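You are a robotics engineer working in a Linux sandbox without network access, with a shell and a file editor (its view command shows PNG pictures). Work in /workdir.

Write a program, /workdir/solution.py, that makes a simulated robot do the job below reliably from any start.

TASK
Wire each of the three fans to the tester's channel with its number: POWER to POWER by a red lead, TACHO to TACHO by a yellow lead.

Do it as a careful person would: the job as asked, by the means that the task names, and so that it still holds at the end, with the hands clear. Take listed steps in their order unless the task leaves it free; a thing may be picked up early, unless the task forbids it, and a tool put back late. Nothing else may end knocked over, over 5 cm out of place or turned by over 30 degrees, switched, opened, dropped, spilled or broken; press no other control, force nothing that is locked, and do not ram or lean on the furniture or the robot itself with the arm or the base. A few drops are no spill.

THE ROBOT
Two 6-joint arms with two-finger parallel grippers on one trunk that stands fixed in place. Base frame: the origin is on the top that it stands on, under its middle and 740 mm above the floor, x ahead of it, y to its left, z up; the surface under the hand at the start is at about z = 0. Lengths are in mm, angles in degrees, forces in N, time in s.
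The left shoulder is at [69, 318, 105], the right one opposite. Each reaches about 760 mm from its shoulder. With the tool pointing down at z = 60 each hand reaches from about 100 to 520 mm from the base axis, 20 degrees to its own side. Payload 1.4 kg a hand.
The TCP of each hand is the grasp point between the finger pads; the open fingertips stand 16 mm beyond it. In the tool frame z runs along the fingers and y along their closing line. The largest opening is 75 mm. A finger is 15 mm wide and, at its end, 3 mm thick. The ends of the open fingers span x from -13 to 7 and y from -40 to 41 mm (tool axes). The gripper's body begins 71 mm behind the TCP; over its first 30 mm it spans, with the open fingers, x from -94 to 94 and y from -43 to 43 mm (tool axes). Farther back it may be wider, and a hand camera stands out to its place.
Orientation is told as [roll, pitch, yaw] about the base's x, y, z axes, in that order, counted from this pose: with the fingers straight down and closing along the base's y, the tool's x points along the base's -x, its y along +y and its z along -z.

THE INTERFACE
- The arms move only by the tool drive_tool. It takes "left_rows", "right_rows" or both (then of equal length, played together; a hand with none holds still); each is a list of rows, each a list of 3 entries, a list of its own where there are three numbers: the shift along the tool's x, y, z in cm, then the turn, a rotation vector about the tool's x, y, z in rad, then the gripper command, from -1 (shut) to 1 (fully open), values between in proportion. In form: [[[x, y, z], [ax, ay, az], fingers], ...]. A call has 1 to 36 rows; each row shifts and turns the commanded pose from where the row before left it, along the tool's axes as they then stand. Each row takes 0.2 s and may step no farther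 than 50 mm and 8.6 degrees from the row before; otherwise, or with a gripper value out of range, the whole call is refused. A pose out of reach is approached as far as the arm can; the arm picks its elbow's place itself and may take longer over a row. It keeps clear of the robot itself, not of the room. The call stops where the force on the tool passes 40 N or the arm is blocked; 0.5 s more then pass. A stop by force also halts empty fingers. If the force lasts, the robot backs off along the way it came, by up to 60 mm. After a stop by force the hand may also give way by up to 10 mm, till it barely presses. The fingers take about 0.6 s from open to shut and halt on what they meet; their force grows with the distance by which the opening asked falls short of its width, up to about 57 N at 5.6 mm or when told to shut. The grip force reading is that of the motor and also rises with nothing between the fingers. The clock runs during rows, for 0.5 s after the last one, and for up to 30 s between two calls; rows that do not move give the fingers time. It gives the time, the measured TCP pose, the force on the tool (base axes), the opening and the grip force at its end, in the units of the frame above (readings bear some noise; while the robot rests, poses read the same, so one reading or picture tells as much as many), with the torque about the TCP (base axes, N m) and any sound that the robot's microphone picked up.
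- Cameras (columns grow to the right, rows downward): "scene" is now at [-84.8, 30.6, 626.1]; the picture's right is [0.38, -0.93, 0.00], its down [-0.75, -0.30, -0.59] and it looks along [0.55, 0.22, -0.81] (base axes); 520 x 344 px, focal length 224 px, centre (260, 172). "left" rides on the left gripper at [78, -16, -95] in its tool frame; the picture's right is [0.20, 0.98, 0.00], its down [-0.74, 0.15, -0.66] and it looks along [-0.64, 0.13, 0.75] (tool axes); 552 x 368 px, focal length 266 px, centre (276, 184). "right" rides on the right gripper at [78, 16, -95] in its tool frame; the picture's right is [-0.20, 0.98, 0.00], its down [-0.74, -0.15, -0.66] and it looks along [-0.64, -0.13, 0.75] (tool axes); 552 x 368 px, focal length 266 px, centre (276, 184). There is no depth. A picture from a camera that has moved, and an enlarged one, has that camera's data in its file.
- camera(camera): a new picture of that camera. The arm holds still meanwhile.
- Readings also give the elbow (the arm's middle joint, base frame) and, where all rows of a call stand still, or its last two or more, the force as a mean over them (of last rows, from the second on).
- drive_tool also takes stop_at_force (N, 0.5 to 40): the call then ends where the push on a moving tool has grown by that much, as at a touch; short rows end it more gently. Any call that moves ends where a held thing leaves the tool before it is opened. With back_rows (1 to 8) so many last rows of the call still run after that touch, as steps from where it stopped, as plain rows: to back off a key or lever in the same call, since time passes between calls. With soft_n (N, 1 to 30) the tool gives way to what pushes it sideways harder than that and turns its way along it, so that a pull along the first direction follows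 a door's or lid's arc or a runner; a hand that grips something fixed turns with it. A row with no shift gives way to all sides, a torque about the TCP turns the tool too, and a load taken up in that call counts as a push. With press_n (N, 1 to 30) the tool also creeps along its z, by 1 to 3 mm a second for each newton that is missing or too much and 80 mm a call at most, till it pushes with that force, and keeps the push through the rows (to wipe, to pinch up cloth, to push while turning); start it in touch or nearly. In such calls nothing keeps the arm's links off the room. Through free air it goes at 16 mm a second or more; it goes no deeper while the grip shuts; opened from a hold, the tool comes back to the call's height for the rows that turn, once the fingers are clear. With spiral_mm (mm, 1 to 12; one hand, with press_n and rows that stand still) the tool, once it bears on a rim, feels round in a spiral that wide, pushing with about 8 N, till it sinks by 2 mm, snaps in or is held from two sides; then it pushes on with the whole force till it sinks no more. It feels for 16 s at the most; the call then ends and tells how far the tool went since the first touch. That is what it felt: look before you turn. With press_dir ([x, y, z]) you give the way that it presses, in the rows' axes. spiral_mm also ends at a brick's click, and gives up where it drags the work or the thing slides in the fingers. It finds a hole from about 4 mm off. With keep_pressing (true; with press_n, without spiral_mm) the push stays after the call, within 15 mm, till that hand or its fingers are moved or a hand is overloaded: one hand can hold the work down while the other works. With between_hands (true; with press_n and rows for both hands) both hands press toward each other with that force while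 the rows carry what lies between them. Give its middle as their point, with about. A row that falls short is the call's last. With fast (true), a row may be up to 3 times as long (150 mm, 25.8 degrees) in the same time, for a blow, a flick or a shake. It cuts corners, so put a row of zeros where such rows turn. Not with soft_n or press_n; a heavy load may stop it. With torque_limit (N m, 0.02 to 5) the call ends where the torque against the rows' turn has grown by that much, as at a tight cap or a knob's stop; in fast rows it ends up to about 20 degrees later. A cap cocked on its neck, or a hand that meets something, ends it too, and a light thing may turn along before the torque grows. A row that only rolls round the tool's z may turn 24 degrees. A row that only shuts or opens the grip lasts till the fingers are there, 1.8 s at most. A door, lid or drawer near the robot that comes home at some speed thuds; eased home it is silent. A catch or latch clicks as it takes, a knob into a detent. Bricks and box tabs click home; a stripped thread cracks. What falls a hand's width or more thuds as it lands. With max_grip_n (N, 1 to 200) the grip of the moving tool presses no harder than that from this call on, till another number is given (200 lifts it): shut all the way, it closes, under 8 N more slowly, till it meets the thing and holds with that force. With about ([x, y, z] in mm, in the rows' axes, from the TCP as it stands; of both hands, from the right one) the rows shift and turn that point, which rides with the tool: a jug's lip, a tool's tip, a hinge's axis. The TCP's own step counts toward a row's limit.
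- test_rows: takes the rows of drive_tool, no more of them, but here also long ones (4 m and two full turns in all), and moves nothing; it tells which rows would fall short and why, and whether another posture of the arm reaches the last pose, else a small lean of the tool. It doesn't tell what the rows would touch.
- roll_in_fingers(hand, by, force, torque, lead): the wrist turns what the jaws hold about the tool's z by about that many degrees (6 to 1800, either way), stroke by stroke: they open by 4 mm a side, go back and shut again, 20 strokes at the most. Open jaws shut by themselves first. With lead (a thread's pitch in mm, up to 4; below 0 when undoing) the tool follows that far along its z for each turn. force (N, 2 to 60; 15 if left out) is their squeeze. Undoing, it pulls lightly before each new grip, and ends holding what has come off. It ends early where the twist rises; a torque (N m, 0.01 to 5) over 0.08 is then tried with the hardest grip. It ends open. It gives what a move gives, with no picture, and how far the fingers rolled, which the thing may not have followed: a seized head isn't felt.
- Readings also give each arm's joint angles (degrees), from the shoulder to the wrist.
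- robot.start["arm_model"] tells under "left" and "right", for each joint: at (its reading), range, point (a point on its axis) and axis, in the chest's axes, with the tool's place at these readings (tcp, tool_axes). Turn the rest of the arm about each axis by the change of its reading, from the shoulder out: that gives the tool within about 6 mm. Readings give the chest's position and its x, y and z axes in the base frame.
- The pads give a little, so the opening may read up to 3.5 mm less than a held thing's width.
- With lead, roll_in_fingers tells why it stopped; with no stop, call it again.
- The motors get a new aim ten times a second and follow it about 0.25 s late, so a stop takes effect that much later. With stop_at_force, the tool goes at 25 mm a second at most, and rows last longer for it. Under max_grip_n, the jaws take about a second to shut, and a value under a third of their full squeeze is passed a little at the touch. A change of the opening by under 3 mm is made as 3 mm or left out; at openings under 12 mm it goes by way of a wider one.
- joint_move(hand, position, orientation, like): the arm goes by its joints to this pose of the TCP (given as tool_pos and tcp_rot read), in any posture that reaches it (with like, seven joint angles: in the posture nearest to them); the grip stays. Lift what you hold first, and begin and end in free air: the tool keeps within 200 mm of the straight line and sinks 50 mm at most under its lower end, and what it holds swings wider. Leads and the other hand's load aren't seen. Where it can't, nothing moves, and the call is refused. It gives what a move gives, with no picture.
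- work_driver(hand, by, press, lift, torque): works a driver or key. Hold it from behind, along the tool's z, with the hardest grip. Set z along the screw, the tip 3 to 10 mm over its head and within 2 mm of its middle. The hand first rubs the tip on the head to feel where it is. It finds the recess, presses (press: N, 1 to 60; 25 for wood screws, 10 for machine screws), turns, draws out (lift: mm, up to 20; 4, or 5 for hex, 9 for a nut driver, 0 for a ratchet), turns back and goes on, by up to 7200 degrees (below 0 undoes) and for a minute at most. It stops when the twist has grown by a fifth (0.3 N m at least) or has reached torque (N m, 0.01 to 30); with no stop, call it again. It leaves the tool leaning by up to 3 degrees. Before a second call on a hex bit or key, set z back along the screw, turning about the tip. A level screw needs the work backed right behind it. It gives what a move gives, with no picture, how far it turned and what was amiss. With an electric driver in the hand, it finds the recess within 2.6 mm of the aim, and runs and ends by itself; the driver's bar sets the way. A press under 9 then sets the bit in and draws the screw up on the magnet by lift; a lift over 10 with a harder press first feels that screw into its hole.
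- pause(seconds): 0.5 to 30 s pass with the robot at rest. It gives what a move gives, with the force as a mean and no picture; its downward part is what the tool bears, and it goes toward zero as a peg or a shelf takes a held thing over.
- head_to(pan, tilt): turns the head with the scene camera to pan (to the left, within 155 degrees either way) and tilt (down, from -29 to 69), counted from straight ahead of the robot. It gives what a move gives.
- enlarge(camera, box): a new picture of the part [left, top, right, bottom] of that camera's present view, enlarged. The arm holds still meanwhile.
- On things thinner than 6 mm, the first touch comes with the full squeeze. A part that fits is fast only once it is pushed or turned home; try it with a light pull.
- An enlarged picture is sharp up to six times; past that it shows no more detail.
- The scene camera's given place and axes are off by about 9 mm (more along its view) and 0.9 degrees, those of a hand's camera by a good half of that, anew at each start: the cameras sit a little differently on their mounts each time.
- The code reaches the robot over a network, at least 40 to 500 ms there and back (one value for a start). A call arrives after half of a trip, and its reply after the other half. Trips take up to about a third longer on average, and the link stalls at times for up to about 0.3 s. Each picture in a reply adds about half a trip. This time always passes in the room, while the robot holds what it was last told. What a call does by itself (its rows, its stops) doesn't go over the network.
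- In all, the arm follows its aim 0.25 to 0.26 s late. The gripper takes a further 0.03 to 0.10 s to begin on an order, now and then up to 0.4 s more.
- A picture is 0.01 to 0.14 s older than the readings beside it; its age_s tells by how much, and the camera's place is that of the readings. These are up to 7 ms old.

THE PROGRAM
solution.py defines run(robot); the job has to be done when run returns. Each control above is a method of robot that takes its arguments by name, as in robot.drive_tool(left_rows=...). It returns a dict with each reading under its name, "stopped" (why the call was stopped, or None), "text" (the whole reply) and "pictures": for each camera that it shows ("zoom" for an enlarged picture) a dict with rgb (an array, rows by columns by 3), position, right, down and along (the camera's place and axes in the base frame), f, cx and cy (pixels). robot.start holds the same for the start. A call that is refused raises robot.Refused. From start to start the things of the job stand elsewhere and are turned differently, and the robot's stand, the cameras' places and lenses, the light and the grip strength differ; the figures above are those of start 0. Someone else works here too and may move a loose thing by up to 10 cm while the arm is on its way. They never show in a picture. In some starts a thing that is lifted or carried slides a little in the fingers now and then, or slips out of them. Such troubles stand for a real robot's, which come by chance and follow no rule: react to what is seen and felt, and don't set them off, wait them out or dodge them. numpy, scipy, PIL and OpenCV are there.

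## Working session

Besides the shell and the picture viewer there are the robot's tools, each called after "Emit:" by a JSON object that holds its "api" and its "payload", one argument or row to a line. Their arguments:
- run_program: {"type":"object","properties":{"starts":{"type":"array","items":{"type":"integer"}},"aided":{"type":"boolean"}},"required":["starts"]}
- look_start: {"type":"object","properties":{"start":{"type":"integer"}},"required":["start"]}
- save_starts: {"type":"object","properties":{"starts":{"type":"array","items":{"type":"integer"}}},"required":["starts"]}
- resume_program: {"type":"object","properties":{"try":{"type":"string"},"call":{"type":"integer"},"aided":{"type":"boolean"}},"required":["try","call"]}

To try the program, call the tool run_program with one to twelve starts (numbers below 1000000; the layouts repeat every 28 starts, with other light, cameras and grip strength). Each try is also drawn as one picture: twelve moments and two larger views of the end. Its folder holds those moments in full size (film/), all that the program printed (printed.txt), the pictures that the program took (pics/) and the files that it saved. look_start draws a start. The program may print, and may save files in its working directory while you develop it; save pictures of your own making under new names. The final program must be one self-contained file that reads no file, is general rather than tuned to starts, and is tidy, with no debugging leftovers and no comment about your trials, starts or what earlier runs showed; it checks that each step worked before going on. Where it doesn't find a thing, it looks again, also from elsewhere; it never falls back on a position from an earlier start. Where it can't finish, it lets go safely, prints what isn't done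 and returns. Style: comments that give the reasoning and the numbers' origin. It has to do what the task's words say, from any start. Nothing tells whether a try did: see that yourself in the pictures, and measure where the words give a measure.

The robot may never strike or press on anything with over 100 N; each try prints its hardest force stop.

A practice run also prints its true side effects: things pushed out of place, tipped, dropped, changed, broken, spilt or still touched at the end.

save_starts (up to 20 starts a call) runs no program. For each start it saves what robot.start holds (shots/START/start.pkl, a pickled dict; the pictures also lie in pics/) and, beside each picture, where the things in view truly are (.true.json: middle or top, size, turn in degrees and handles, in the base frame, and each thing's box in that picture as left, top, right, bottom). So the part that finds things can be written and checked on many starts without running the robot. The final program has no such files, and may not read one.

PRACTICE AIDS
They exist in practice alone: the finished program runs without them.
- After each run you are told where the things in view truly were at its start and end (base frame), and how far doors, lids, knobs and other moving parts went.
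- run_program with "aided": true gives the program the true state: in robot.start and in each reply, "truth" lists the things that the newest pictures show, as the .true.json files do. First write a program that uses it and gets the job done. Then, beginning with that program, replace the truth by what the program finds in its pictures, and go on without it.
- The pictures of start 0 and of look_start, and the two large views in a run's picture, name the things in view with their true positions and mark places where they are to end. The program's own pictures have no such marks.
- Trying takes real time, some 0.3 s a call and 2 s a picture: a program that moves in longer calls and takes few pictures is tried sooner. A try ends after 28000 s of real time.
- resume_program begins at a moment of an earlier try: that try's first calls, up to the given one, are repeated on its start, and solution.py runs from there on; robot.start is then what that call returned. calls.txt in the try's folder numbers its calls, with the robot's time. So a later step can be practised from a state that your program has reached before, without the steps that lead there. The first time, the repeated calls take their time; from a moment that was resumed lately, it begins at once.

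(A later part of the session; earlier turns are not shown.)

Emit:
{"api": "run_program", "payload": {
  "starts": [21,22,23,25,26,27,4,5,12,16,18,20]
}}

```text
start 21: the program ran to its end; ended at 1699 s after 773 calls; force stops 0; side effects: none; picture: runs/034_start21/film.png
truly, at the start (base frame, mm): red test lead middle [195.0, 570.0, 3.0]; red plug middle [135.0, 485.0, 7.0], turned -102.0 degrees; red plug middle [180.0, 468.0, 7.0], turned -101.0 degrees; red test lead middle [276.0, -130.0, 3.0]; red plug middle [274.0, -27.0, 7.0], turned -98.0 degrees; red plug middle [321.0, -37.0, 7.0], turned -85.0 degrees; red test lead middle [438.0, 537.0, 4.0]; red plug middle [434.0, 437.0, 7.0], turned -44.0 degrees; red plug middle [478.0, 440.0, 7.0], turned 50.0 degrees; yellow test lead middle [120.0, -64.0, 3.0]; yellow plug middle [139.0, 40.0, 7.0], turned -112.0 degrees; yellow plug middle [183.0, 20.0, 7.0], turned -119.0 degrees; yellow test lead middle [377.0, 532.0, 4.0]; yellow plug middle [319.0, 445.0, 7.0], turned 166.0 degrees; yellow plug middle [362.0, 426.0, 7.0], turned -144.0 degrees; yellow test lead middle [420.0, -246.0, 3.0]
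truly, at the end (base frame, mm): red test lead middle [368.0, 243.0, 70.0]; red plug middle [417.0, 221.0, 60.0], turned 180.0 degrees; red plug middle [276.0, 221.0, 60.0], turned -1.0 degrees; red test lead middle [367.0, 78.0, 74.0]; red plug middle [418.0, 86.0, 60.0], turned -10.0 degrees; red plug middle [277.0, 121.0, 59.0], turned -91.0 degrees; red test lead middle [376.0, 346.0, 77.0]; red plug middle [276.0, 321.0, 60.0], turned 61.0 degrees; red plug middle [418.0, 356.0, 60.0], turned -18.0 degrees; yellow test lead middle [369.0, 128.0, 81.0]; yellow plug middle [277.0, 169.0, 57.0], turned 0.0 degrees; yellow plug middle [417.0, 169.0, 57.0], turned -1.0 degrees; yellow test lead middle [370.0, 319.0, 74.0]; yellow plug middle [417.0, 304.0, 57.0], turned -169.0 degrees; yellow plug middle [277.0, 269.0, 57.0], turned 10.0 degrees; yellow test lead middle [349.0, 44.0, 81.0]
red lead 1: the red plug isn't where it was seen
red lead 1: missed the red plug
seated 12 troubles 2 cpu 61

start 22: the program ran to its end; ended at 1310 s after 681 calls; force stops 0; side effects: none; picture: runs/034_start22/film.png
truly, at the start (base frame, mm): red test lead middle [141.0, 518.0, 3.0]; red plug middle [198.0, 432.0, 7.0], turned -59.0 degrees; red test lead middle [397.0, -184.0, 3.0]; red plug middle [374.0, -84.0, 7.0], turned -86.0 degrees; red plug middle [422.0, -83.0, 7.0], turned -73.0 degrees; red test lead middle [587.0, 493.0, 3.0]; yellow test lead middle [280.0, -135.0, 3.0]; yellow plug middle [211.0, -55.0, 7.0], turned -61.0 degrees; yellow plug middle [254.0, -33.0, 7.0], turned -68.0 degrees; yellow test lead middle [369.0, 532.0, 3.0]; yellow plug middle [304.0, 449.0, 7.0], turned -109.0 degrees; yellow plug middle [347.0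, 429.0, 7.0], turned -125.0 degrees; yellow test lead middle [568.0, -125.0, 3.0]; yellow plug middle [513.0, -35.0, 7.0], turned -70.0 degrees; yellow plug middle [559.0, -20.0, 7.0], turned -77.0 degrees; blue run-in bench bin middle [705.0, -225.0, 50.0], turned -88.0 degrees
truly, at the end (base frame, mm): red test lead middle [371.0, 259.0, 95.0]; red plug middle [417.0, 221.0, 59.0], turned 180.0 degrees; red plug middle [277.0, 221.0, 59.0], turned -1.0 degrees; red test lead middle [368.0, 95.0, 119.0]; red plug middle [417.0, 86.0, 60.0], turned -2.0 degrees; red plug middle [278.0, 121.0, 60.0], turned -92.0 degrees; red test lead middle [365.0, 356.0, 64.0]; red plug middle [277.0, 321.0, 59.0], turned 61.0 degrees; red plug middle [418.0, 356.0, 60.0], turned 170.0 degrees; yellow test lead middle [359.0, 156.0, 141.0]; yellow plug middle [417.0, 169.0, 57.0], turned -1.0 degrees; yellow plug middle [277.0, 169.0, 57.0], turned 180.0 degrees; yellow test lead middle [381.0, 296.0, 80.0]; yellow plug middle [417.0, 304.0, 57.0], turned -179.0 degrees; yellow plug middle [277.0, 269.0, 57.0], turned -81.0 degrees; yellow test lead middle [369.0, 77.0, 93.0]
seated 12 troubles 0 cpu 50

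start 23: the program ran to its end; ended at 1158 s after 667 calls; force stops 0; side effects: none; picture: runs/034_start23/film.png
truly, at the start (base frame, mm): red test lead middle [318.0, 77.0, 3.0]; red plug middle [263.0, -13.0, 7.0], turned 4.0 degrees; red plug middle [310.0, -25.0, 7.0], turned -90.0 degrees; red test lead middle [357.0, -716.0, 3.0]; red plug middle [337.0, -615.0, 7.0], turned -88.0 degrees; red test lead middle [424.0, 50.0, 3.0]; red plug middle [464.0, -45.0, 7.0], turned -54.0 degrees; red plug middle [503.0, -16.0, 7.0], turned -12.0 degrees; yellow test lead middle [248.0, -704.0, 3.0]; yellow plug middle [225.0, -601.0, 7.0], turned -89.0 degrees; yellow plug middle [273.0, -602.0, 7.0], turned -97.0 degrees; yellow test lead middle [373.0, 105.0, 6.0]; yellow plug middle [351.0, 1.0, 7.0], turned -89.0 degrees; yellow plug middle [398.0, 2.0, 7.0], turned -95.0 degrees; yellow test lead middle [520.0, -668.0, 3.0]; yellow plug middle [481.0, -570.0, 7.0], turned -80.0 degrees
truly, at the end (base frame, mm): red test lead middle [355.0, -266.0, 143.0]; red plug middle [416.0, -279.0, 60.0], turned -179.0 degrees; red plug middle [418.0, -414.0, 60.0], turned 58.0 degrees; red test lead middle [381.0, -151.0, 81.0]; red plug middle [418.0, -144.0, 60.0], turned -178.0 degrees; red plug middle [276.0, -179.0, 60.0], turned -89.0 degrees; yellow test lead middle [368.0, -368.0, 116.0]; yellow plug middle [417.0, -331.0, 57.0], turned -1.0 degrees; yellow plug middle [277.0, -331.0, 57.0], turned 179.0 degrees; yellow test lead middle [365.0, -192.0, 73.0]; yellow plug middle [417.0, -196.0, 57.0], turned -167.0 degrees; yellow plug middle [277.0, -231.0, 57.0], turned -99.0 degrees; yellow plug middle [277.0, -431.0, 57.0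], turned -81.0 degrees
seated 12 troubles 0 cpu 46

start 25: the program ran to its end; ended at 2600 s after 1079 calls; force stops 3, the hardest at 219 N; side effects: ri yellow2 a is still touched; picture: runs/034_start25/film.png
truly, at the start (base frame, mm): red test lead middle [174.0, 442.0, 3.0]; red plug middle [224.0, 352.0, 7.0], turned -104.0 degrees; red test lead middle [393.0, -180.0, 3.0]; red plug middle [350.0, -86.0, 7.0], turned -75.0 degrees; red plug middle [397.0, -76.0, 7.0], turned -62.0 degrees; yellow test lead middle [299.0, -125.0, 3.0]; yellow plug middle [265.0, -25.0, 7.0], turned -83.0 degrees; yellow plug middle [313.0, -21.0, 7.0], turned -90.0 degrees; yellow test lead middle [424.0, 559.0, 3.0]; yellow plug middle [374.0, 465.0, 7.0], turned -99.0 degrees; yellow plug middle [420.0, 453.0, 7.0], turned -115.0 degrees; yellow test lead middle [483.0, -129.0, 3.0]; yellow plug middle [482.0, -23.0, 7.0], turned 77.0 degrees; yellow plug middle [529.0, -34.0, 7.0], turned 77.0 degrees; blue run-in bench bin middle [705.0, -225.0, 50.0], turned -88.0 degrees; yellow run-in bench bin middle [705.0, -390.0, 50.0], turned -93.0 degrees
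truly, at the end (base frame, mm): red test lead middle [371.0, 256.0, 85.0]; red plug middle [417.0, 221.0, 60.0], turned 180.0 degrees; red plug middle [277.0, 221.0, 60.0], turned -1.0 degrees; red test lead middle [403.0, -38.0, 28.0]; red plug middle [414.0, -93.0, 7.0], turned -48.0 degrees; red plug middle [326.0, -12.0, 19.0], turned 79.0 degrees; red test lead middle [621.0, 444.0, 3.0]; yellow test lead middle [325.0, -7.0, 20.0]; yellow plug middle [354.0, -12.0, 10.0], turned 148.0 degrees; yellow plug middle [331.0, 24.0, 8.0], turned 104.0 degrees; yellow test lead middle [380.0, 297.0, 81.0]; yellow plug middle [417.0, 304.0, 57.0], turned -179.0 degrees; yellow plug middle [277.0, 269.0, 57.0], turned -90.0 degrees; yellow test lead middle [423.0, 27.0, 61.0]; yellow plug middle [328.0, 58.0, 45.0], turned 91.0 degrees; yellow plug middle [417.0, 34.0, 57.0], turned 179.0 degrees
red lead 1: no clear way for the arm
red lead 1: no clear way for the arm
red lead 1: the arm was stopped on its way
red lead 1: the arm was stopped on its way
red lead 1: the arm was stopped on its way
red lead 1: can't find a loose end of the red lead
yellow lead 2: lost sight of the yellow plug in the fingers
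yellow lead 2: lost sight of the yellow plug in the fingers
yellow lead 2: lost sight of the yellow plug in the fingers
yellow lead 2: lost sight of the yellow plug in the fingers
yellow lead 2: the yellow cord isn't where it was expected
yellow lead 2: lost sight of the yellow plug in the fingers
red lead 3: lost sight of the red plug in the fingers
red lead 3: the red plug isn't where it was seen
red lead 3: lost sight of the red plug in the fingers
red lead 3: lost sight of the red plug in the fingers
red lead 3: the red cord isn't where it was expected
red lead 3: lost sight of the red plug in the fingers
yellow lead 3: the arm was stopped
yellow lead 3: the arm was stopped
yellow lead 3: the yellow plug has left the fingers
yellow lead 3: the yellow plug has left the fingers
TIME
seated 5 troubles 22 cpu 73

start 26: the program ran to its end; ended at 1714 s after 790 calls; force stops 1, the hardest at 40 N; side effects: none; picture: runs/034_start26/film.png
truly, at the start (base frame, mm): red test lead middle [274.0, 566.0, 3.0]; red plug middle [208.0, 491.0, 7.0], turned -122.0 degrees; red plug middle [247.0, 463.0, 7.0], turned 75.0 degrees; red test lead middle [401.0, -212.0, 3.0]; red plug middle [375.0, -112.0, 7.0], turned -85.0 degrees; red plug middle [423.0, -111.0, 7.0], turned -72.0 degrees; red test lead middle [597.0, 484.0, 3.0]; yellow test lead middle [196.0, -170.0, 3.0]; yellow plug middle [193.0, -65.0, 7.0], turned -100.0 degrees; yellow plug middle [240.0, -75.0, 7.0], turned -107.0 degrees; yellow test lead middle [330.0, 570.0, 5.0]; yellow plug middle [303.0, 467.0, 7.0], turned -47.0 degrees; yellow plug middle [349.0, 467.0, 7.0], turned -20.0 degrees; yellow test lead middle [531.0, -162.0, 3.0]; yellow plug middle [477.0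, -71.0, 7.0], turned -71.0 degrees; yellow plug middle [523.0, -57.0, 7.0], turned -78.0 degrees
truly, at the end (base frame, mm): red test lead middle [361.0, 262.0, 95.0]; red plug middle [417.0, 221.0, 60.0], turned -180.0 degrees; red plug middle [277.0, 221.0, 60.0], turned 0.0 degrees; red test lead middle [364.0, 93.0, 131.0]; red plug middle [417.0, 86.0, 59.0], turned -1.0 degrees; red plug middle [278.0, 121.0, 60.0], turned -92.0 degrees; red test lead middle [377.0, 357.0, 84.0]; red plug middle [418.0, 356.0, 60.0], turned -20.0 degrees; red plug middle [277.0, 321.0, 59.0], turned -110.0 degrees; yellow test lead middle [360.0, 151.0, 139.0]; yellow plug middle [417.0, 169.0, 57.0], turned -2.0 degrees; yellow plug middle [277.0, 169.0, 57.0], turned 179.0 degrees; yellow test lead middle [382.0, 295.0, 80.0]; yellow plug middle [417.0, 304.0, 58.0], turned -177.0 degrees; yellow plug middle [277.0, 269.0, 57.0], turned -91.0 degrees; yellow test lead middle [367.0, 75.0, 97.0]
red lead 1: missed the red plug
red lead 1: no way to grip the red plug
red lead 1: can't find a loose end of the red lead
red lead 1: can't find a loose end of the red lead
red lead 1: can't find a loose end of the red lead
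red lead 1: can't find a loose end of the red lead
seated 12 troubles 6 cpu 81

start 27: the program ran to its end; ended at 1288 s after 745 calls; force stops 0; side effects: none; picture: runs/034_start27/film.png
truly, at the start (base frame, mm): red test lead middle [268.0, 594.0, 3.0]; red plug middle [222.0, 502.0, 7.0], turned -93.0 degrees; red plug middle [269.0, 491.0, 7.0], turned -24.0 degrees; red test lead middle [378.0, -217.0, 3.0]; red plug middle [361.0, -115.0, 7.0], turned -90.0 degrees; red plug middle [409.0, -118.0, 7.0], turned -77.0 degrees; red test lead middle [409.0, 590.0, 3.0]; red plug middle [445.0, 493.0, 7.0], turned -46.0 degrees; red plug middle [485.0, 520.0, 7.0], turned -45.0 degrees; yellow test lead middle [257.0, -151.0, 3.0]; yellow plug middle [271.0, -46.0, 7.0], turned -110.0 degrees; yellow plug middle [316.0, -64.0, 7.0], turned -117.0 degrees; yellow test lead middle [300.0, 509.0, 8.0]; yellow plug middle [303.0, 404.0, 7.0], turned -70.0 degrees; yellow plug middle [349.0, 417.0, 7.0], turned 89.0 degrees; yellow test lead middle [582.0, -147.0, 3.0]
truly, at the end (base frame, mm): red test lead middle [347.0, 221.0, 150.0]; red plug middle [416.0, 221.0, 61.0], turned -178.0 degrees; red plug middle [277.0, 221.0, 59.0], turned 0.0 degrees; red test lead middle [365.0, 95.0, 129.0]; red plug middle [417.0, 86.0, 60.0], turned -1.0 degrees; red plug middle [278.0, 121.0, 60.0], turned -91.0 degrees; red test lead middle [381.0, 345.0, 80.0]; red plug middle [418.0, 356.0, 60.0], turned 171.0 degrees; red plug middle [276.0, 321.0, 59.0], turned -109.0 degrees; yellow test lead middle [363.0, 148.0, 136.0]; yellow plug middle [417.0, 169.0, 57.0], turned -3.0 degrees; yellow plug middle [277.0, 169.0, 57.0],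 turned 180.0 degrees; yellow test lead middle [382.0, 295.0, 80.0]; yellow plug middle [417.0, 304.0, 57.0], turned -159.0 degrees; yellow plug middle [277.0, 269.0, 57.0], turned -99.0 degrees; yellow test lead middle [370.0, 90.0, 98.0]
seated 12 troubles 0 cpu 57

start 4: the program ran to its end; ended at 1241 s after 639 calls; force stops 0; side effects: none; picture: runs/034_start4/film.png
truly, at the start (base frame, mm): red test lead middle [127.0, 548.0, 3.0]; red plug middle [90.0, 451.0, 7.0], turned -87.0 degrees; red plug middle [138.0, 445.0, 7.0], turned -86.0 degrees; red test lead middle [303.0, -116.0, 3.0]; red plug middle [282.0, -15.0, 7.0], turned -88.0 degrees; red plug middle [330.0, -17.0, 7.0], turned -75.0 degrees; red test lead middle [465.0, 561.0, 3.0]; yellow test lead middle [157.0, -106.0, 3.0]; yellow plug middle [131.0, -4.0, 7.0], turned -87.0 degrees; yellow plug middle [179.0, -3.0, 7.0], turned -95.0 degrees; yellow test lead middle [354.0, 652.0, 3.0]; yellow plug middle [294.0, 565.0, 7.0], turned -106.0 degrees; yellow test lead middle [469.0, -102.0, 3.0]; yellow plug middle [490.0, 2.0, 7.0], turned -113.0 degrees; yellow plug middle [533.0, -18.0, 7.0], turned -120.0 degrees; yellow run-in bench bin middle [655.0, -340.0, 50.0], turned -93.0 degrees
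truly, at the end (base frame, mm): red test lead middle [317.0, 304.0, 77.0]; red plug middle [227.0, 271.0, 59.0], turned 19.0 degrees; red test lead middle [312.0, 154.0, 129.0]; red plug middle [228.0, 171.0, 59.0], turned -91.0 degrees; red test lead middle [310.0, 382.0, 85.0]; red plug middle [227.0, 371.0, 59.0], turned -19.0 degrees; red plug middle [367.0, 406.0, 60.0], turned 170.0 degrees; yellow test lead middle [317.0, 194.0, 131.0]; yellow plug middle [227.0, 219.0, 57.0], turned 180.0 degrees; yellow test lead middle [329.0, 341.0, 79.0]; yellow plug middle [367.0, 354.0, 57.0], turned -170.0 degrees; yellow plug middle [227.0, 319.0, 57.0], turned -129.0 degrees; yellow test lead middle [323.0, 77.0, 83.0]; yellow plug middle [227.0, 119.0, 57.0], turned 109.0 degrees; yellow plug middle [367.0, 84.0, 57.0], turned 19.0 degrees
GAVE UP no place to look from
seated 12 troubles 0 cpu 46

start 5: the program ran to its end; ended at 1250 s after 634 calls; force stops 0; side effects: none; picture: runs/034_start5/film.png
truly, at the start (base frame, mm): red test lead middle [182.0, 52.0, 5.0]; red plug middle [130.0, -44.0, 7.0], turned 77.0 degrees; red plug middle [179.0, -45.0, 7.0], turned -111.0 degrees; red test lead middle [298.0, -640.0, 3.0]; red plug middle [328.0, -541.0, 7.0], turned -116.0 degrees; red plug middle [369.0, -565.0, 7.0], turned -103.0 degrees; red test lead middle [522.0, 53.0, 3.0]; red plug middle [468.0, -36.0, 7.0], turned -98.0 degrees; red plug middle [514.0, -50.0, 7.0], turned -97.0 degrees; yellow test lead middle [108.0, -649.0, 3.0]; yellow plug middle [135.0, -547.0, 7.0], turned -116.0 degrees; yellow plug middle [177.0, -570.0, 7.0], turned -124.0 degrees; yellow test lead middle [263.0, 44.0, 5.0]; yellow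 plug middle [289.0, -58.0, 7.0], turned -138.0 degrees; yellow plug middle [333.0, -37.0, 7.0], turned 170.0 degrees; yellow test lead middle [525.0, -621.0, 3.0]
truly, at the end (base frame, mm): red test lead middle [319.0, -255.0, 75.0]; red plug middle [367.0, -279.0, 59.0], turned -180.0 degrees; red plug middle [227.0, -279.0, 59.0], turned -19.0 degrees; red test lead middle [320.0, -419.0, 73.0]; red plug middle [367.0, -414.0, 60.0], turned 59.0 degrees; red plug middle [227.0, -379.0, 59.0], turned -161.0 degrees; red test lead middle [334.0, -151.0, 81.0]; red plug middle [368.0, -144.0, 60.0], turned -180.0 degrees; red plug middle [227.0, -179.0, 60.0], turned -89.0 degrees; yellow test lead middle [300.0, -362.0, 104.0]; yellow plug middle [367.0, -331.0, 57.0], turned -2.0 degrees; yellow plug middle [227.0, -331.0, 57.0], turned 150.0 degrees; yellow test lead middle [323.0, -220.0, 81.0]; yellow plug middle [367.0, -196.0, 57.0], turned 92.0 degrees; yellow plug middle [227.0, -231.0, 57.0], turned 161.0 degrees; yellow test lead middle [329.0, -458.0, 80.0]
yellow lead 1: the yellow plug isn't where it was seen
yellow lead 3: missed the yellow cord
GAVE UP no place to look from
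seated 12 troubles 2 cpu 50

start 12: the program ran to its end; ended at 1372 s after 665 calls; force stops 1, the hardest at 40 N; side effects: none; picture: runs/034_start12/film.png
truly, at the start (base frame, mm): red test lead middle [239.0, 417.0, 3.0]; red plug middle [170.0, 340.0, 7.0], turned -109.0 degrees; red plug middle [212.0, 317.0, 7.0], turned -108.0 degrees; red test lead middle [347.0, -157.0, 3.0]; red plug middle [354.0, -54.0, 7.0], turned -103.0 degrees; red plug middle [400.0, -68.0, 7.0], turned -90.0 degrees; red test lead middle [455.0, 576.0, 3.0]; red plug middle [491.0, 479.0, 7.0], turned -46.0 degrees; red plug middle [531.0, 506.0, 7.0], turned -45.0 degrees; yellow test lead middle [242.0, -197.0, 3.0]; yellow plug middle [257.0, -93.0, 7.0], turned -110.0 degrees; yellow plug middle [301.0, -110.0, 7.0], turned -117.0 degrees; yellow test lead middle [345.0, 592.0, 3.0]; yellow plug middle [374.0, 491.0, 7.0], turned -55.0 degrees; yellow plug middle [416.0, 514.0, 7.0], turned -71.0 degrees; yellow test lead middle [566.0, -163.0, 3.0]
truly, at the end (base frame, mm): red test lead middle [367.0, 251.0, 79.0]; red plug middle [416.0, 221.0, 60.0], turned -179.0 degrees; red plug middle [276.0, 221.0, 60.0], turned -1.0 degrees; red test lead middle [361.0, 82.0, 95.0]; red plug middle [418.0, 86.0, 60.0], turned -11.0 degrees; red plug middle [277.0, 121.0, 60.0], turned -91.0 degrees; red test lead middle [379.0, 346.0, 80.0]; red plug middle [418.0, 356.0, 60.0], turned 171.0 degrees; red plug middle [276.0, 321.0, 60.0], turned -110.0 degrees; yellow test lead middle [352.0, 162.0, 144.0]; yellow plug middle [417.0, 169.0, 57.0], turned -1.0 degrees; yellow plug middle [277.0, 169.0, 57.0], turned 180.0 degrees; yellow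 test lead middle [357.0, 308.0, 101.0]; yellow plug middle [417.0, 304.0, 57.0], turned -178.0 degrees; yellow plug middle [277.0, 269.0, 57.0], turned -81.0 degrees; yellow test lead middle [353.0, 41.0, 82.0]
red lead 1: the arm was stopped
seated 12 troubles 1 cpu 45

start 16: the program ran to its end; ended at 2572 s after 1153 calls; force stops 0; side effects: none; picture: runs/034_start16/film.png
truly, at the start (base frame, mm): red test lead middle [215.0, 90.0, 3.0]; red plug middle [220.0, -14.0, 7.0], turned -64.0 degrees; red plug middle [266.0, 0.0, 7.0], turned -63.0 degrees; red test lead middle [285.0, -647.0, 3.0]; red plug middle [274.0, -545.0, 7.0], turned -93.0 degrees; red plug middle [321.0, -550.0, 7.0], turned -80.0 degrees; red test lead middle [457.0, 41.0, 3.0]; red plug middle [448.0, -61.0, 7.0], turned -59.0 degrees; red plug middle [496.0, -54.0, 7.0], turned -12.0 degrees; yellow test lead middle [178.0, -596.0, 3.0]; yellow plug middle [174.0, -491.0, 7.0], turned -99.0 degrees; yellow plug middle [221.0, -500.0, 7.0], turned -107.0 degrees; yellow test lead middle [386.0, 114.0, 3.0]; yellow plug middle [359.0, 13.0, 7.0], turned -100.0 degrees; yellow plug middle [401.0, 9.0, 7.0], turned -102.0 degrees; yellow test lead middle [490.0, -649.0, 3.0]
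truly, at the end (base frame, mm): red test lead middle [355.0, -262.0, 142.0]; red plug middle [417.0, -279.0, 60.0], turned -179.0 degrees; red plug middle [277.0, -279.0, 60.0], turned 1.0 degrees; red test lead middle [371.0, -419.0, 74.0]; red plug middle [418.0, -414.0, 60.0], turned -2.0 degrees; red plug middle [276.0, -379.0, 60.0], turned -87.0 degrees; red test lead middle [375.0, -151.0, 77.0]; red plug middle [418.0, -144.0, 60.0], turned 162.0 degrees; red plug middle [276.0, -179.0, 60.0], turned -98.0 degrees; yellow test lead middle [360.0, -325.0, 86.0]; yellow plug middle [417.0, -331.0, 57.0], turned 0.0 degrees; yellow plug middle [277.0, -331.0, 57.0], turned -110.0 degrees; yellow test lead middle [353.0, -212.0, 140.0]; yellow plug middle [417.0, -196.0, 57.0], turned -168.0 degrees; yellow plug middle [277.0, -231.0, 57.0], turned -98.0 degrees; yellow test lead middle [364.0, -453.0, 61.0]
yellow lead 2: lost sight of the yellow plug in the fingers
yellow lead 2: lost sight of the yellow plug in the fingers
yellow lead 2: lost sight of the yellow plug in the fingers
yellow lead 2: the yellow plug isn't where it was seen
yellow lead 2: the arm was stopped
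seated 12 troubles 5 cpu 85

start 18: the program ran to its end; ended at 1532 s after 769 calls; force stops 0; side effects: none; picture: runs/034_start18/film.png
truly, at the start (base frame, mm): red test lead middle [206.0, 446.0, 3.0]; red plug middle [150.0, 360.0, 7.0], turned -99.0 degrees; red plug middle [195.0, 344.0, 7.0], turned -99.0 degrees; red test lead middle [409.0, -151.0, 3.0]; red plug middle [360.0, -60.0, 7.0], turned -71.0 degrees; red plug middle [407.0, -48.0, 7.0], turned -58.0 degrees; red test lead middle [544.0, 545.0, 3.0]; red plug middle [538.0, 441.0, 7.0], turned -69.0 degrees; yellow test lead middle [213.0, -142.0, 3.0]; yellow plug middle [257.0, -46.0, 7.0], turned -126.0 degrees; yellow plug middle [294.0, -76.0, 7.0], turned -133.0 degrees; yellow test lead middle [405.0, 521.0, 3.0]; yellow plug middle [328.0, 449.0, 7.0], turned -119.0 degrees; yellow plug middle [368.0, 422.0, 7.0], turned -134.0 degrees; yellow test lead middle [537.0, -162.0, 3.0]; yellow plug middle [531.0, -57.0, 7.0], turned -98.0 degrees
truly, at the end (base frame, mm): red test lead middle [367.0, 243.0, 70.0]; red plug middle [416.0, 221.0, 60.0], turned -180.0 degrees; red plug middle [276.0, 221.0, 60.0], turned -1.0 degrees; red test lead middle [372.0, 95.0, 100.0]; red plug middle [418.0, 86.0, 60.0], turned -1.0 degrees; red plug middle [278.0, 121.0, 60.0], turned -91.0 degrees; red test lead middle [378.0, 343.0, 80.0]; red plug middle [418.0, 356.0, 60.0], turned 171.0 degrees; red plug middle [276.0, 321.0, 59.0], turned -120.0 degrees; yellow test lead middle [363.0, 145.0, 134.0]; yellow plug middle [417.0, 169.0, 57.0], turned -3.0 degrees; yellow plug middle [277.0, 169.0, 57.0], turned 179.0 degrees; yellow test lead middle [381.0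, 296.0, 80.0]; yellow plug middle [417.0, 304.0, 57.0], turned -179.0 degrees; yellow plug middle [277.0, 269.0, 57.0], turned -80.0 degrees; yellow test lead middle [368.0, 40.0, 76.0]
yellow lead 3: missed the plug in TACHO of fan 3
yellow lead 3: missed the plug in TACHO of fan 3
seated 12 troubles 2 cpu 55

start 20: the program ran to its end; ended at 1313 s after 700 calls; force stops 0; side effects: none; picture: runs/034_start20/film.png
truly, at the start (base frame, mm): red test lead middle [284.0, 83.0, 3.0]; red plug middle [205.0, 17.0, 7.0], turned -115.0 degrees; red plug middle [244.0, -12.0, 7.0], turned -116.0 degrees; red test lead middle [316.0, -610.0, 5.0]; red plug middle [303.0, -511.0, 7.0], turned -15.0 degrees; red plug middle [351.0, -511.0, 7.0], turned 24.0 degrees; red test lead middle [526.0, 59.0, 3.0]; red plug middle [467.0, -26.0, 7.0], turned -101.0 degrees; red plug middle [512.0, -43.0, 7.0], turned -101.0 degrees; yellow test lead middle [250.0, -644.0, 4.0]; yellow plug middle [176.0, -565.0, 7.0], turned 28.0 degrees; yellow plug middle [219.0, -548.0, 7.0], turned -56.0 degrees; yellow test lead middle [314.0, 10.0, 3.0]; yellow plug middle [300.0, -97.0, 7.0], turned 61.0 degrees; yellow plug middle [341.0, -72.0, 7.0], turned -126.0 degrees; yellow test lead middle [509.0, -720.0, 3.0]
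truly, at the end (base frame, mm): red test lead middle [368.0, -258.0, 74.0]; red plug middle [276.0, -279.0, 60.0], turned -19.0 degrees; red test lead middle [383.0, -152.0, 81.0]; red plug middle [418.0, -144.0, 59.0], turned 171.0 degrees; red plug middle [277.0, -179.0, 59.0], turned -99.0 degrees; yellow plug middle [277.0, -331.0, 57.0], turned -151.0 degrees; yellow test lead middle [369.0, -186.0, 73.0]; yellow plug middle [417.0, -196.0, 57.0], turned -178.0 degrees; yellow plug middle [277.0, -231.0, 57.0], turned -10.0 degrees; yellow test lead middle [385.0, -462.0, 79.0]; yellow plug middle [277.0, -431.0, 57.0], turned -81.0 degrees
seated 12 troubles 0 cpu 48
```

```bash
cd /workdir/dev; cat p0_head.py p2_arm.py
```

```text
import contextlib
import functools
import itertools
import re

import cv2
import numpy as np
from scipy.spatial.transform import Rotation

X, Y, Z = np.eye(3)

PANEL_Z, PLATE_Z = 45.0, 5.0
DISC_RADIUS = 12.55
JACKS = {(row, channel, colour): np.array([x, (2 - channel) * pitch + offset, PANEL_Z])
         for row, x, pitch in (("tester", 0.0, 100.0), ("fan", 140.0, 135.0))
         for channel in (1, 2, 3)
         for colour, offset in (("red", 26.0), ("yellow", -26.0))}
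STATION_BOXES = np.array([[[-43, -155, 0], [27, 155, PANEL_Z]], [[97, -206, 0], [282, 206, PLATE_Z]],
                          [[222, -200, 0], [282, 200, 140]]]
                         + [[[103, y - 50, 0], [164, y + 50, PANEL_Z]] for y in (-135, 0, 135)], float)
BENCH_BOXES = np.array([[[545, -900, 0], [700, 900, 300]], [[345, -700, 0], [545, -345, 80]]], float)
BODY_LENGTH, BODY_WIDTH, BODY_ROUNDING = 28.0, 14.0, 3.1
MIDDLE = -Z * BODY_LENGTH / 2
RELIEF_LENGTH, RELIEF_RADII = 10.0, (4.4, 2.6)
CORD_RADIUS = 2.2
PIN = {"red": 10.0, "yellow": 14.0}
FINGERTIP = np.array([4.0, 0.0, 15.5])


def name_of(jack):
    row, channel, colour = jack
    return f"{'POWER' if colour == 'red' else 'TACHO'} of {'fan' if row == 'fan' else 'channel'} {channel}"


def unit(v):
    v = np.asarray(v, float)
    return v / np.linalg.norm(v, axis=-1, keepdims=True)


def turn(vector):
    return cv2.Rodrigues(np.radians(np.asarray(vector, float)))[0]


def turn_of(matrix):
    return np.degrees(Rotation.from_matrix(matrix).as_rotvec())


def heading(v):
    return float(np.degrees(np.arctan2(v[1], v[0])))


def wrap(angle):
    return (angle + 180) % 360 - 180


class Pose:
    def __init__(self, p, R):
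        self.p, self.R = np.array(p, float), R

    def __matmul__(self, other):
        return Pose(self.p + self.R @ other.p, self.R @ other.R)

    def __call__(self, points):
        return np.asarray(points, float) @ self.R.T + self.p

    def inverse(self):
        return Pose(-self.R.T @ self.p, self.R.T)

    def shifted(self, shift):
        return Pose(self.p + shift, self.R)

    def nudged(self, d):
        return Pose(self.p + d[:3], turn(d[3:]) @ self.R)

    def offset_to(self, other):
        return np.r_[other.p - self.p, turn_of(other.R @ self.R.T)]


DOWN = np.diag([-1.0, 1.0, -1.0])
ARM_BASE = {"left": np.array([60.0, 300.0, 105.0]), "right": np.array([60.0, -300.0, 105.0])}
SHOULDER, UPPER_ARM, FOREARM, FOREARM_BEND, WRIST = 20.0, 264.0, 252.2, 13.76, 74.0
WRIST_TO_TCP = np.array([44.0, 0.0, 166.3])
JOINT_RANGE = np.array([[-140, -88, 32, -88, -88, -118], [140, 118, 175, 88, 88, 118]])
FULL_OPENING = 75.0
FOLDED = np.array([-35.0, 112.0, 84.0, 0.0, 0.0])
ROBOT_BODY = np.array([[0, 0, 0, 0, 0, 60, 65], [0, 0, 150, -110, 0, 600, 25]]
                      + [[x, y, 0, x, y, 120, 55] for x, y, _ in ARM_BASE.values()]
                      + [[x, y - 72, 35, x, y + 72, 35, 52] for x, y, _ in ARM_BASE.values()])
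UPPER_ARM_RADIUS = 52


class Trouble(Exception):
    """A step didn't work out."""


SETBACKS = (Trouble, ValueError, cv2.error)


def tool_axes(yaw, tilt=0.0):
    return turn(Z * yaw) @ turn(-Y * tilt) @ DOWN


def forward(side, q):
    swing = turn(Z * q[0])
    slopes = np.radians([q[1], q[1] + q[2] - FOREARM_BEND, q[1] + q[2] + q[3]])
    links = np.array([np.sin(slopes), 0 * slopes, np.cos(slopes)]).T * [[UPPER_ARM], [FOREARM], [WRIST]]
    joints = ARM_BASE[side] + (SHOULDER * X + np.cumsum(links, 0)) @ swing.T
    axes = swing @ turn(Y * (q[1] + q[2] + q[3])) @ turn(X * q[4]) @ turn(Z * q[5])
    return Pose(joints[-1] + axes @ WRIST_TO_TCP, axes), joints


def inverse(side, pose):
    wrist = pose(-WRIST_TO_TCP) - ARM_BASE[side]
    swing = heading(wrist)
    m = turn(-Z * swing) @ pose.R
    slope = (np.degrees(np.arctan2(m[0, 2], m[2, 2])) + 45) % 360 - 45
    r = np.hypot(*wrist[:2]) - SHOULDER - WRIST * np.sin(np.radians(slope))
    z = wrist[2] - WRIST * np.cos(np.radians(slope))
    cosine = np.clip((r * r + z * z - UPPER_ARM ** 2 - FOREARM ** 2) / (2 * UPPER_ARM * FOREARM), -1, 1)
    bend = np.arccos(cosine)
    lift = np.degrees(np.arctan2(r, z) - np.arctan2(FOREARM * np.sin(bend), UPPER_ARM + FOREARM * cosine))
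    elbow = np.degrees(bend) + FOREARM_BEND
    return np.array([swing, lift, elbow, slope - lift - elbow, np.degrees(np.arcsin(np.clip(-m[1, 2], -1, 1))),
                     np.degrees(np.arctan2(m[1, 0], m[1, 1]))])


def slack(q):
    return float(min((q - JOINT_RANGE[0]).min(), (JOINT_RANGE[1] - q).min()))


def within_range(q, margin=1):
    return np.clip(q, JOINT_RANGE[0] + margin, JOINT_RANGE[1] - margin)


def eased(steps):
    n = int(steps * np.pi / 2) + 1
    return (1 - np.cos(np.pi * np.arange(1, n + 1) / n)) / 2


def straight(start, goal, step=30.0):
    d = start.offset_to(goal)
    steps = max(np.linalg.norm(d[:3]) / step, np.linalg.norm(d[3:]) / min(7.0, step))
    return [start.nudged(d * share) for share in eased(steps)]


def apart(a, b):
    return np.linalg.norm(a.offset_to(b) * [1, 1, 1, 3.5, 3.5, 3.5])


def box_distance(points, boxes):
    d = np.abs(points[:, None] - boxes.mean(1)) - np.ptp(boxes, axis=1) / 2
    return (np.linalg.norm(np.maximum(d, 0), axis=-1) + np.minimum(d.max(-1), 0)).min(1)


def capsule_distance(points, capsules):
    offsets, spans = points[:, None] - capsules[:, :3], capsules[:, 3:6] - capsules[:, :3]
    shares = np.clip((offsets * spans).sum(-1) / (spans ** 2).sum(-1), 0, 1)
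    return (np.linalg.norm(offsets - shares[..., None] * spans, axis=-1) - capsules[:, 6]).min(1)


def picture_pose(picture):
    axes = np.array([picture["right"], picture["down"], picture["along"]], float).T
    return Pose(picture["position"], Rotation.from_matrix(axes).as_matrix())


class Arm:
    def __init__(self, rig, side):
        self.rig, self.side = rig, side
        self.aim = self.read
        self.opening = FULL_OPENING
        self.held = None
        picture = rig.call("camera", camera=side)["pictures"][side]
        self.mount = self.read.inverse() @ picture_pose(picture)
        self.lens = View(picture, self.mount)
        self.errors = np.zeros(9)
        self.sightings = []

    def reading(self, name):
        return self.rig.reply[f"{self.side}_{name}"]

    @property
    def read(self):
        angles = Rotation.from_euler("xyz", self.reading("tcp_rot"), degrees=True)
        return Pose(self.reading("tool_pos"), angles.as_matrix() @ DOWN)

    def station(self, errors=None):
        e = self.errors if errors is None else errors
        return self.rig.station.nudged(np.array([e[6], e[7], 0, 0, 0, e[8]]))

    def place(self, q, errors=None):
        e = self.errors if errors is None else errors
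        return self.station(e).inverse() @ forward(self.side, q + e[:6])[0]

    def joints_for(self, goal):
        return inverse(self.side, self.station() @ goal) - self.errors[:6]

    @property
    def joints(self):
        return inverse(self.side, self.read)

    @property
    def here(self):
        return self.place(self.joints)

    @property
    def target(self):
        return self.place(inverse(self.side, self.aim))

    @property
    def base(self):
        return self.station().inverse()(ARM_BASE[self.side])

    def learn(self, seen):
        self.sightings = self.sightings[-15:] + [(self.joints, seen)]
        noise = np.tile([4.0] * 3 + [1.0] * 3, (len(self.sightings), 1))
        noise[-1] /= 30

        def misfit(e):
            return (np.array([pose.offset_to(self.place(q, e)) for q, pose in self.sightings]) / noise).ravel()

        for _ in range(2):
            self.errors = improve(misfit, self.errors, np.array([2.0] * 6 + [12, 12, 1.5]), 1.0, 1e3)

    def spheres(self, opening=None):
        w = (self.opening if opening is None else opening) / 2
        finger = [[5, w + 2, 14, 2], [-11, w + 2, 8, 2], [0, w + 5, -15, 7], [-22, w + 5, -15, 7],
                  [-3, w + 12, -42, 10], [-45, w + 12, -42, 10], [-8, 29, -72, 18], [-44, 29, -72, 18], [-80, 29, -72, 18]]
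        camera = self.mount.p + [7, 0, -9]
        rest = [[-44, 0, -120, 35], [-44, 0, -166, 40], [*camera, 18], [45, camera[1], -112, 8]]
        if self.held and opening is None:
            rest += [[*self.held([0, 0, z]), 7] for z in (-10, 7)]
        return np.vstack([finger, np.array(finger) * [1, -1, 1, 1], rest])

    def room(self, q, opening=None):
        """Clearance from the fixed things, and from the space that the wired leads take."""
        pose, joints = forward(self.side, q + self.errors[:6])
        spheres = self.spheres(opening)
        points = np.vstack([pose(spheres[:, :3]), joints, (joints[0] + joints[1]) / 2])
        radii = np.r_[spheres[:, 3], 45, 45, 45, 35]
        upper_arm = np.r_[ARM_BASE[self.side] + turn(Z * q[0]) @ X * SHOULDER, joints[0], UPPER_ARM_RADIUS]
        body = capsule_distance(points[:-4], np.vstack([ROBOT_BODY, upper_arm])) - radii[:-4]
        points = self.station().inverse()(points)
        boxes = box_distance(points, self.rig.obstacles) - radii
        tips = radii < 3
        solid = min((boxes + 6 * tips).min(), (points[:, 2] - radii)[radii > 7].min(), body.min())
        return float(solid), float((box_distance(points, self.rig.cords) - radii).min())

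    def clearance(self, q, opening=None):
        return self.room(q, opening)[0]

    def drive(self, poses, **options):
        for first in range(0, len(poses), 36):
            part = [self.aim] + poses[first:first + 36]
            rows = [[(step.p / 10).tolist(), np.radians(turn_of(step.R)).tolist(), 2 * self.opening / FULL_OPENING - 1]
                    for step in (a.inverse() @ b for a, b in zip(part, part[1:]))]
            reply = self.rig.call("drive_tool", **{self.side + "_rows": rows}, **options)
            short = re.search(r"out of reach.*?row (\d+)", reply["text"])
            reached = part[int(short[1]) - 1:int(short[1]) + 1] if short else part[-1:]
            self.aim = self.read if reply["stopped"] else min(reached, key=lambda pose: apart(pose, self.read))
            if reply["stopped"] or apart(self.aim, part[-1]) > 25:
                return False
        return True

    def through(self, postures, speed=1.0):
        poses, start = [], inverse(self.side, self.aim)
        for end in postures:
            coarse = [forward(self.side, start + (end - start) * s)[0] for s in np.linspace(0, 1, 11)]
            steps = np.reshape([a.offset_to(b) for a, b in zip(coarse, coarse[1:])], (-1, 2, 3))
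            shares = eased(10 * (np.linalg.norm(steps, axis=2) / [35.0, 7.0]).max() / speed)
            poses += [forward(self.side, start + (end - start) * share)[0] for share in shares]
            start = end
        if not self.drive(poses + poses[-1:] * 3):
            raise Trouble("the arm was stopped on its way")

    def go(self, *goals, step=20.0):
        poses, start = [], self.aim
        for goal in goals:
            poses += straight(start, forward(self.side, within_range(self.joints_for(goal)))[0], step)
            start = poses[-1]
        if not self.drive(poses + poses[-1:] * 2):
            raise Trouble("the arm was stopped")

    def correct(self, goal, step=6.0):
        self.go(self.target.nudged(self.here.offset_to(goal)), step=step)

    def detours(self, q):
        """Postures by way of which the arm may leave or reach q, each with its cost."""
        pose, lift_cost = forward(self.side, q)[0], 4 if self.held else 0.4
        found = [(0, q), (5000, np.r_[q[0], FOLDED])]
        for up, inward in ((30, 0), (70, 0), (120, 0), (180, 0), (250, 0), (20, 60), (90, 120), (180, 190)):
            aside = inverse(self.side, pose.shifted(turn(Z * q[0]) @ [-inward, 0, up]))
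            found.append((up * lift_cost + inward * 15, within_range(aside, 4)))
        return [(cost, tuple(posture)) for cost, posture in found]

    def route(self, goal):
        start, end = tuple(inverse(self.side, self.aim)), tuple(within_range(self.joints_for(goal)))
        needed = min(3.0, self.clearance(start) - 2, self.clearance(end) - 2)

        @functools.lru_cache(None)
        def strain(a, b):
            degrees = np.abs(np.subtract(b, a) * [1, 1, 1, 0.5, 0.5, 0.3]).max()
            solid, cords = np.array([self.room(q) for q in np.linspace(a, b, int(degrees / 3) + 2)]).T
            nearness = np.maximum(20 - solid, 0) ** 2 / 4 + np.clip(10 - cords, 0, 30)
            return degrees * nearness.mean() if solid.min() >= needed else np.inf

        best = (np.inf, None)
        ways = [(a + b, [start, first, last, end]) for a, first in self.detours(start) for b, last in self.detours(end)]
        for cost, way in sorted(ways):
            for leg in (0, 2, 1):
                if cost < best[0]:
                    cost += strain(way[leg], way[leg + 1])
            best = min(best, (cost, way), key=lambda option: option[0])
        if best[1] is None:
            raise Trouble("no clear way for the arm")
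        return [np.array(b) for a, b in zip(best[1], best[1][1:]) if a != b]

    def travel(self, goal, speed=1.0):
        self.through(self.route(goal), speed)

    def fold(self, offset=0.0):
        """Park: drawn in over the base, and square to the station, so that neither hand nor elbow is near it."""
        bearing = heading(self.rig.station([100, 0, 0]) - ARM_BASE[self.side])
        now = inverse(self.side, self.aim)
        swing = min((bearing - 90, bearing + 90), key=lambda a: abs(a - now[0]) + 1000 * (abs(a) > 125))
        self.travel(self.place(np.r_[now[0], FOLDED]))
        self.through([np.r_[np.clip(swing + offset, -130, 130), FOLDED]])

    def calibrate(self):
        for offset in (0, 25, -25, 50, -50):
            self.fold(offset)
            view = self.look(self.here(FINGERTIP), 150)
            view.pose = self.mount
            error = mount_error(view, self.reading("width"))
            if error is not None:
                self.mount = self.lens.pose = self.mount.shifted(error)
                return error

    def holds(self, thicker_than):
        return self.opening == 0 and thicker_than < self.reading("width") < 22

    def grip(self, opening, force=None):
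        self.opening = opening
        self.drive([self.aim], **({"max_grip_n": force} if force else {}))
        return self.reading("width")

    def look(self, point=None, span=None):
        here = self.here
        picture = self.rig.picture(self.side, self.lens, None if point is None else here.inverse()(point), span)
        return View(picture, here @ self.mount)

    def orient(self, search=30):
        view = self.look()
        rim_points = locate_camera(view, search)
        if rim_points >= 60:
            self.learn(view.pose @ self.mount.inverse())
        view.pose = self.here @ self.mount
        return view, rim_points


class Rig:
    def __init__(self, robot):
        self.robot, self.reply = robot, robot.start
        self.sounds, self.pops_explained = [], 0
        self.station = None
        self.seated = {}
        self.arms = {side: Arm(self, side) for side in ARM_BASE}

    def call(self, control, **arguments):
        try:
            reply = getattr(self.robot, control)(**arguments)
        except self.robot.Refused as refusal:
            raise Trouble(f"{control} was refused: {refusal}") from None
        if "left_tool_pos" in reply:
            self.reply = reply
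        self.sounds += [word for word in ("snap", "pop") if word in str(reply.get("heard", ""))]
        return reply

    @property
    def obstacles(self):
        plugs = [[JACKS[jack] - [9, 9, 0], JACKS[jack] + [9, 9, 45]] for jack in self.seated]
        return np.vstack([STATION_BOXES, BENCH_BOXES, np.reshape(plugs, (-1, 2, 3))])

    @property
    def cords(self):
        arches = [np.sort([place - [20, 25 * np.sign(place[1]), 0], place + [90, 90 * np.sign(place[1]), 120]], 0)
                  for place in map(JACKS.get, self.seated)]
        return np.vstack([BENCH_BOXES, np.reshape(arches, (-1, 2, 3))])

    def picture(self, camera, lens, point, span):
        if point is None:
            return self.call("camera", camera=camera)["pictures"][camera]
        half = lens.size / 2 * np.clip(span * lens.scale(point) / lens.size[0], 1 / 6, 1)
        middle = np.clip(lens.project(point), half, lens.size - half)
        box = np.r_[middle - half, middle + half].round().astype(int).tolist()
        return self.call("enlarge", camera=camera, box=box)["pictures"]["zoom"]
```

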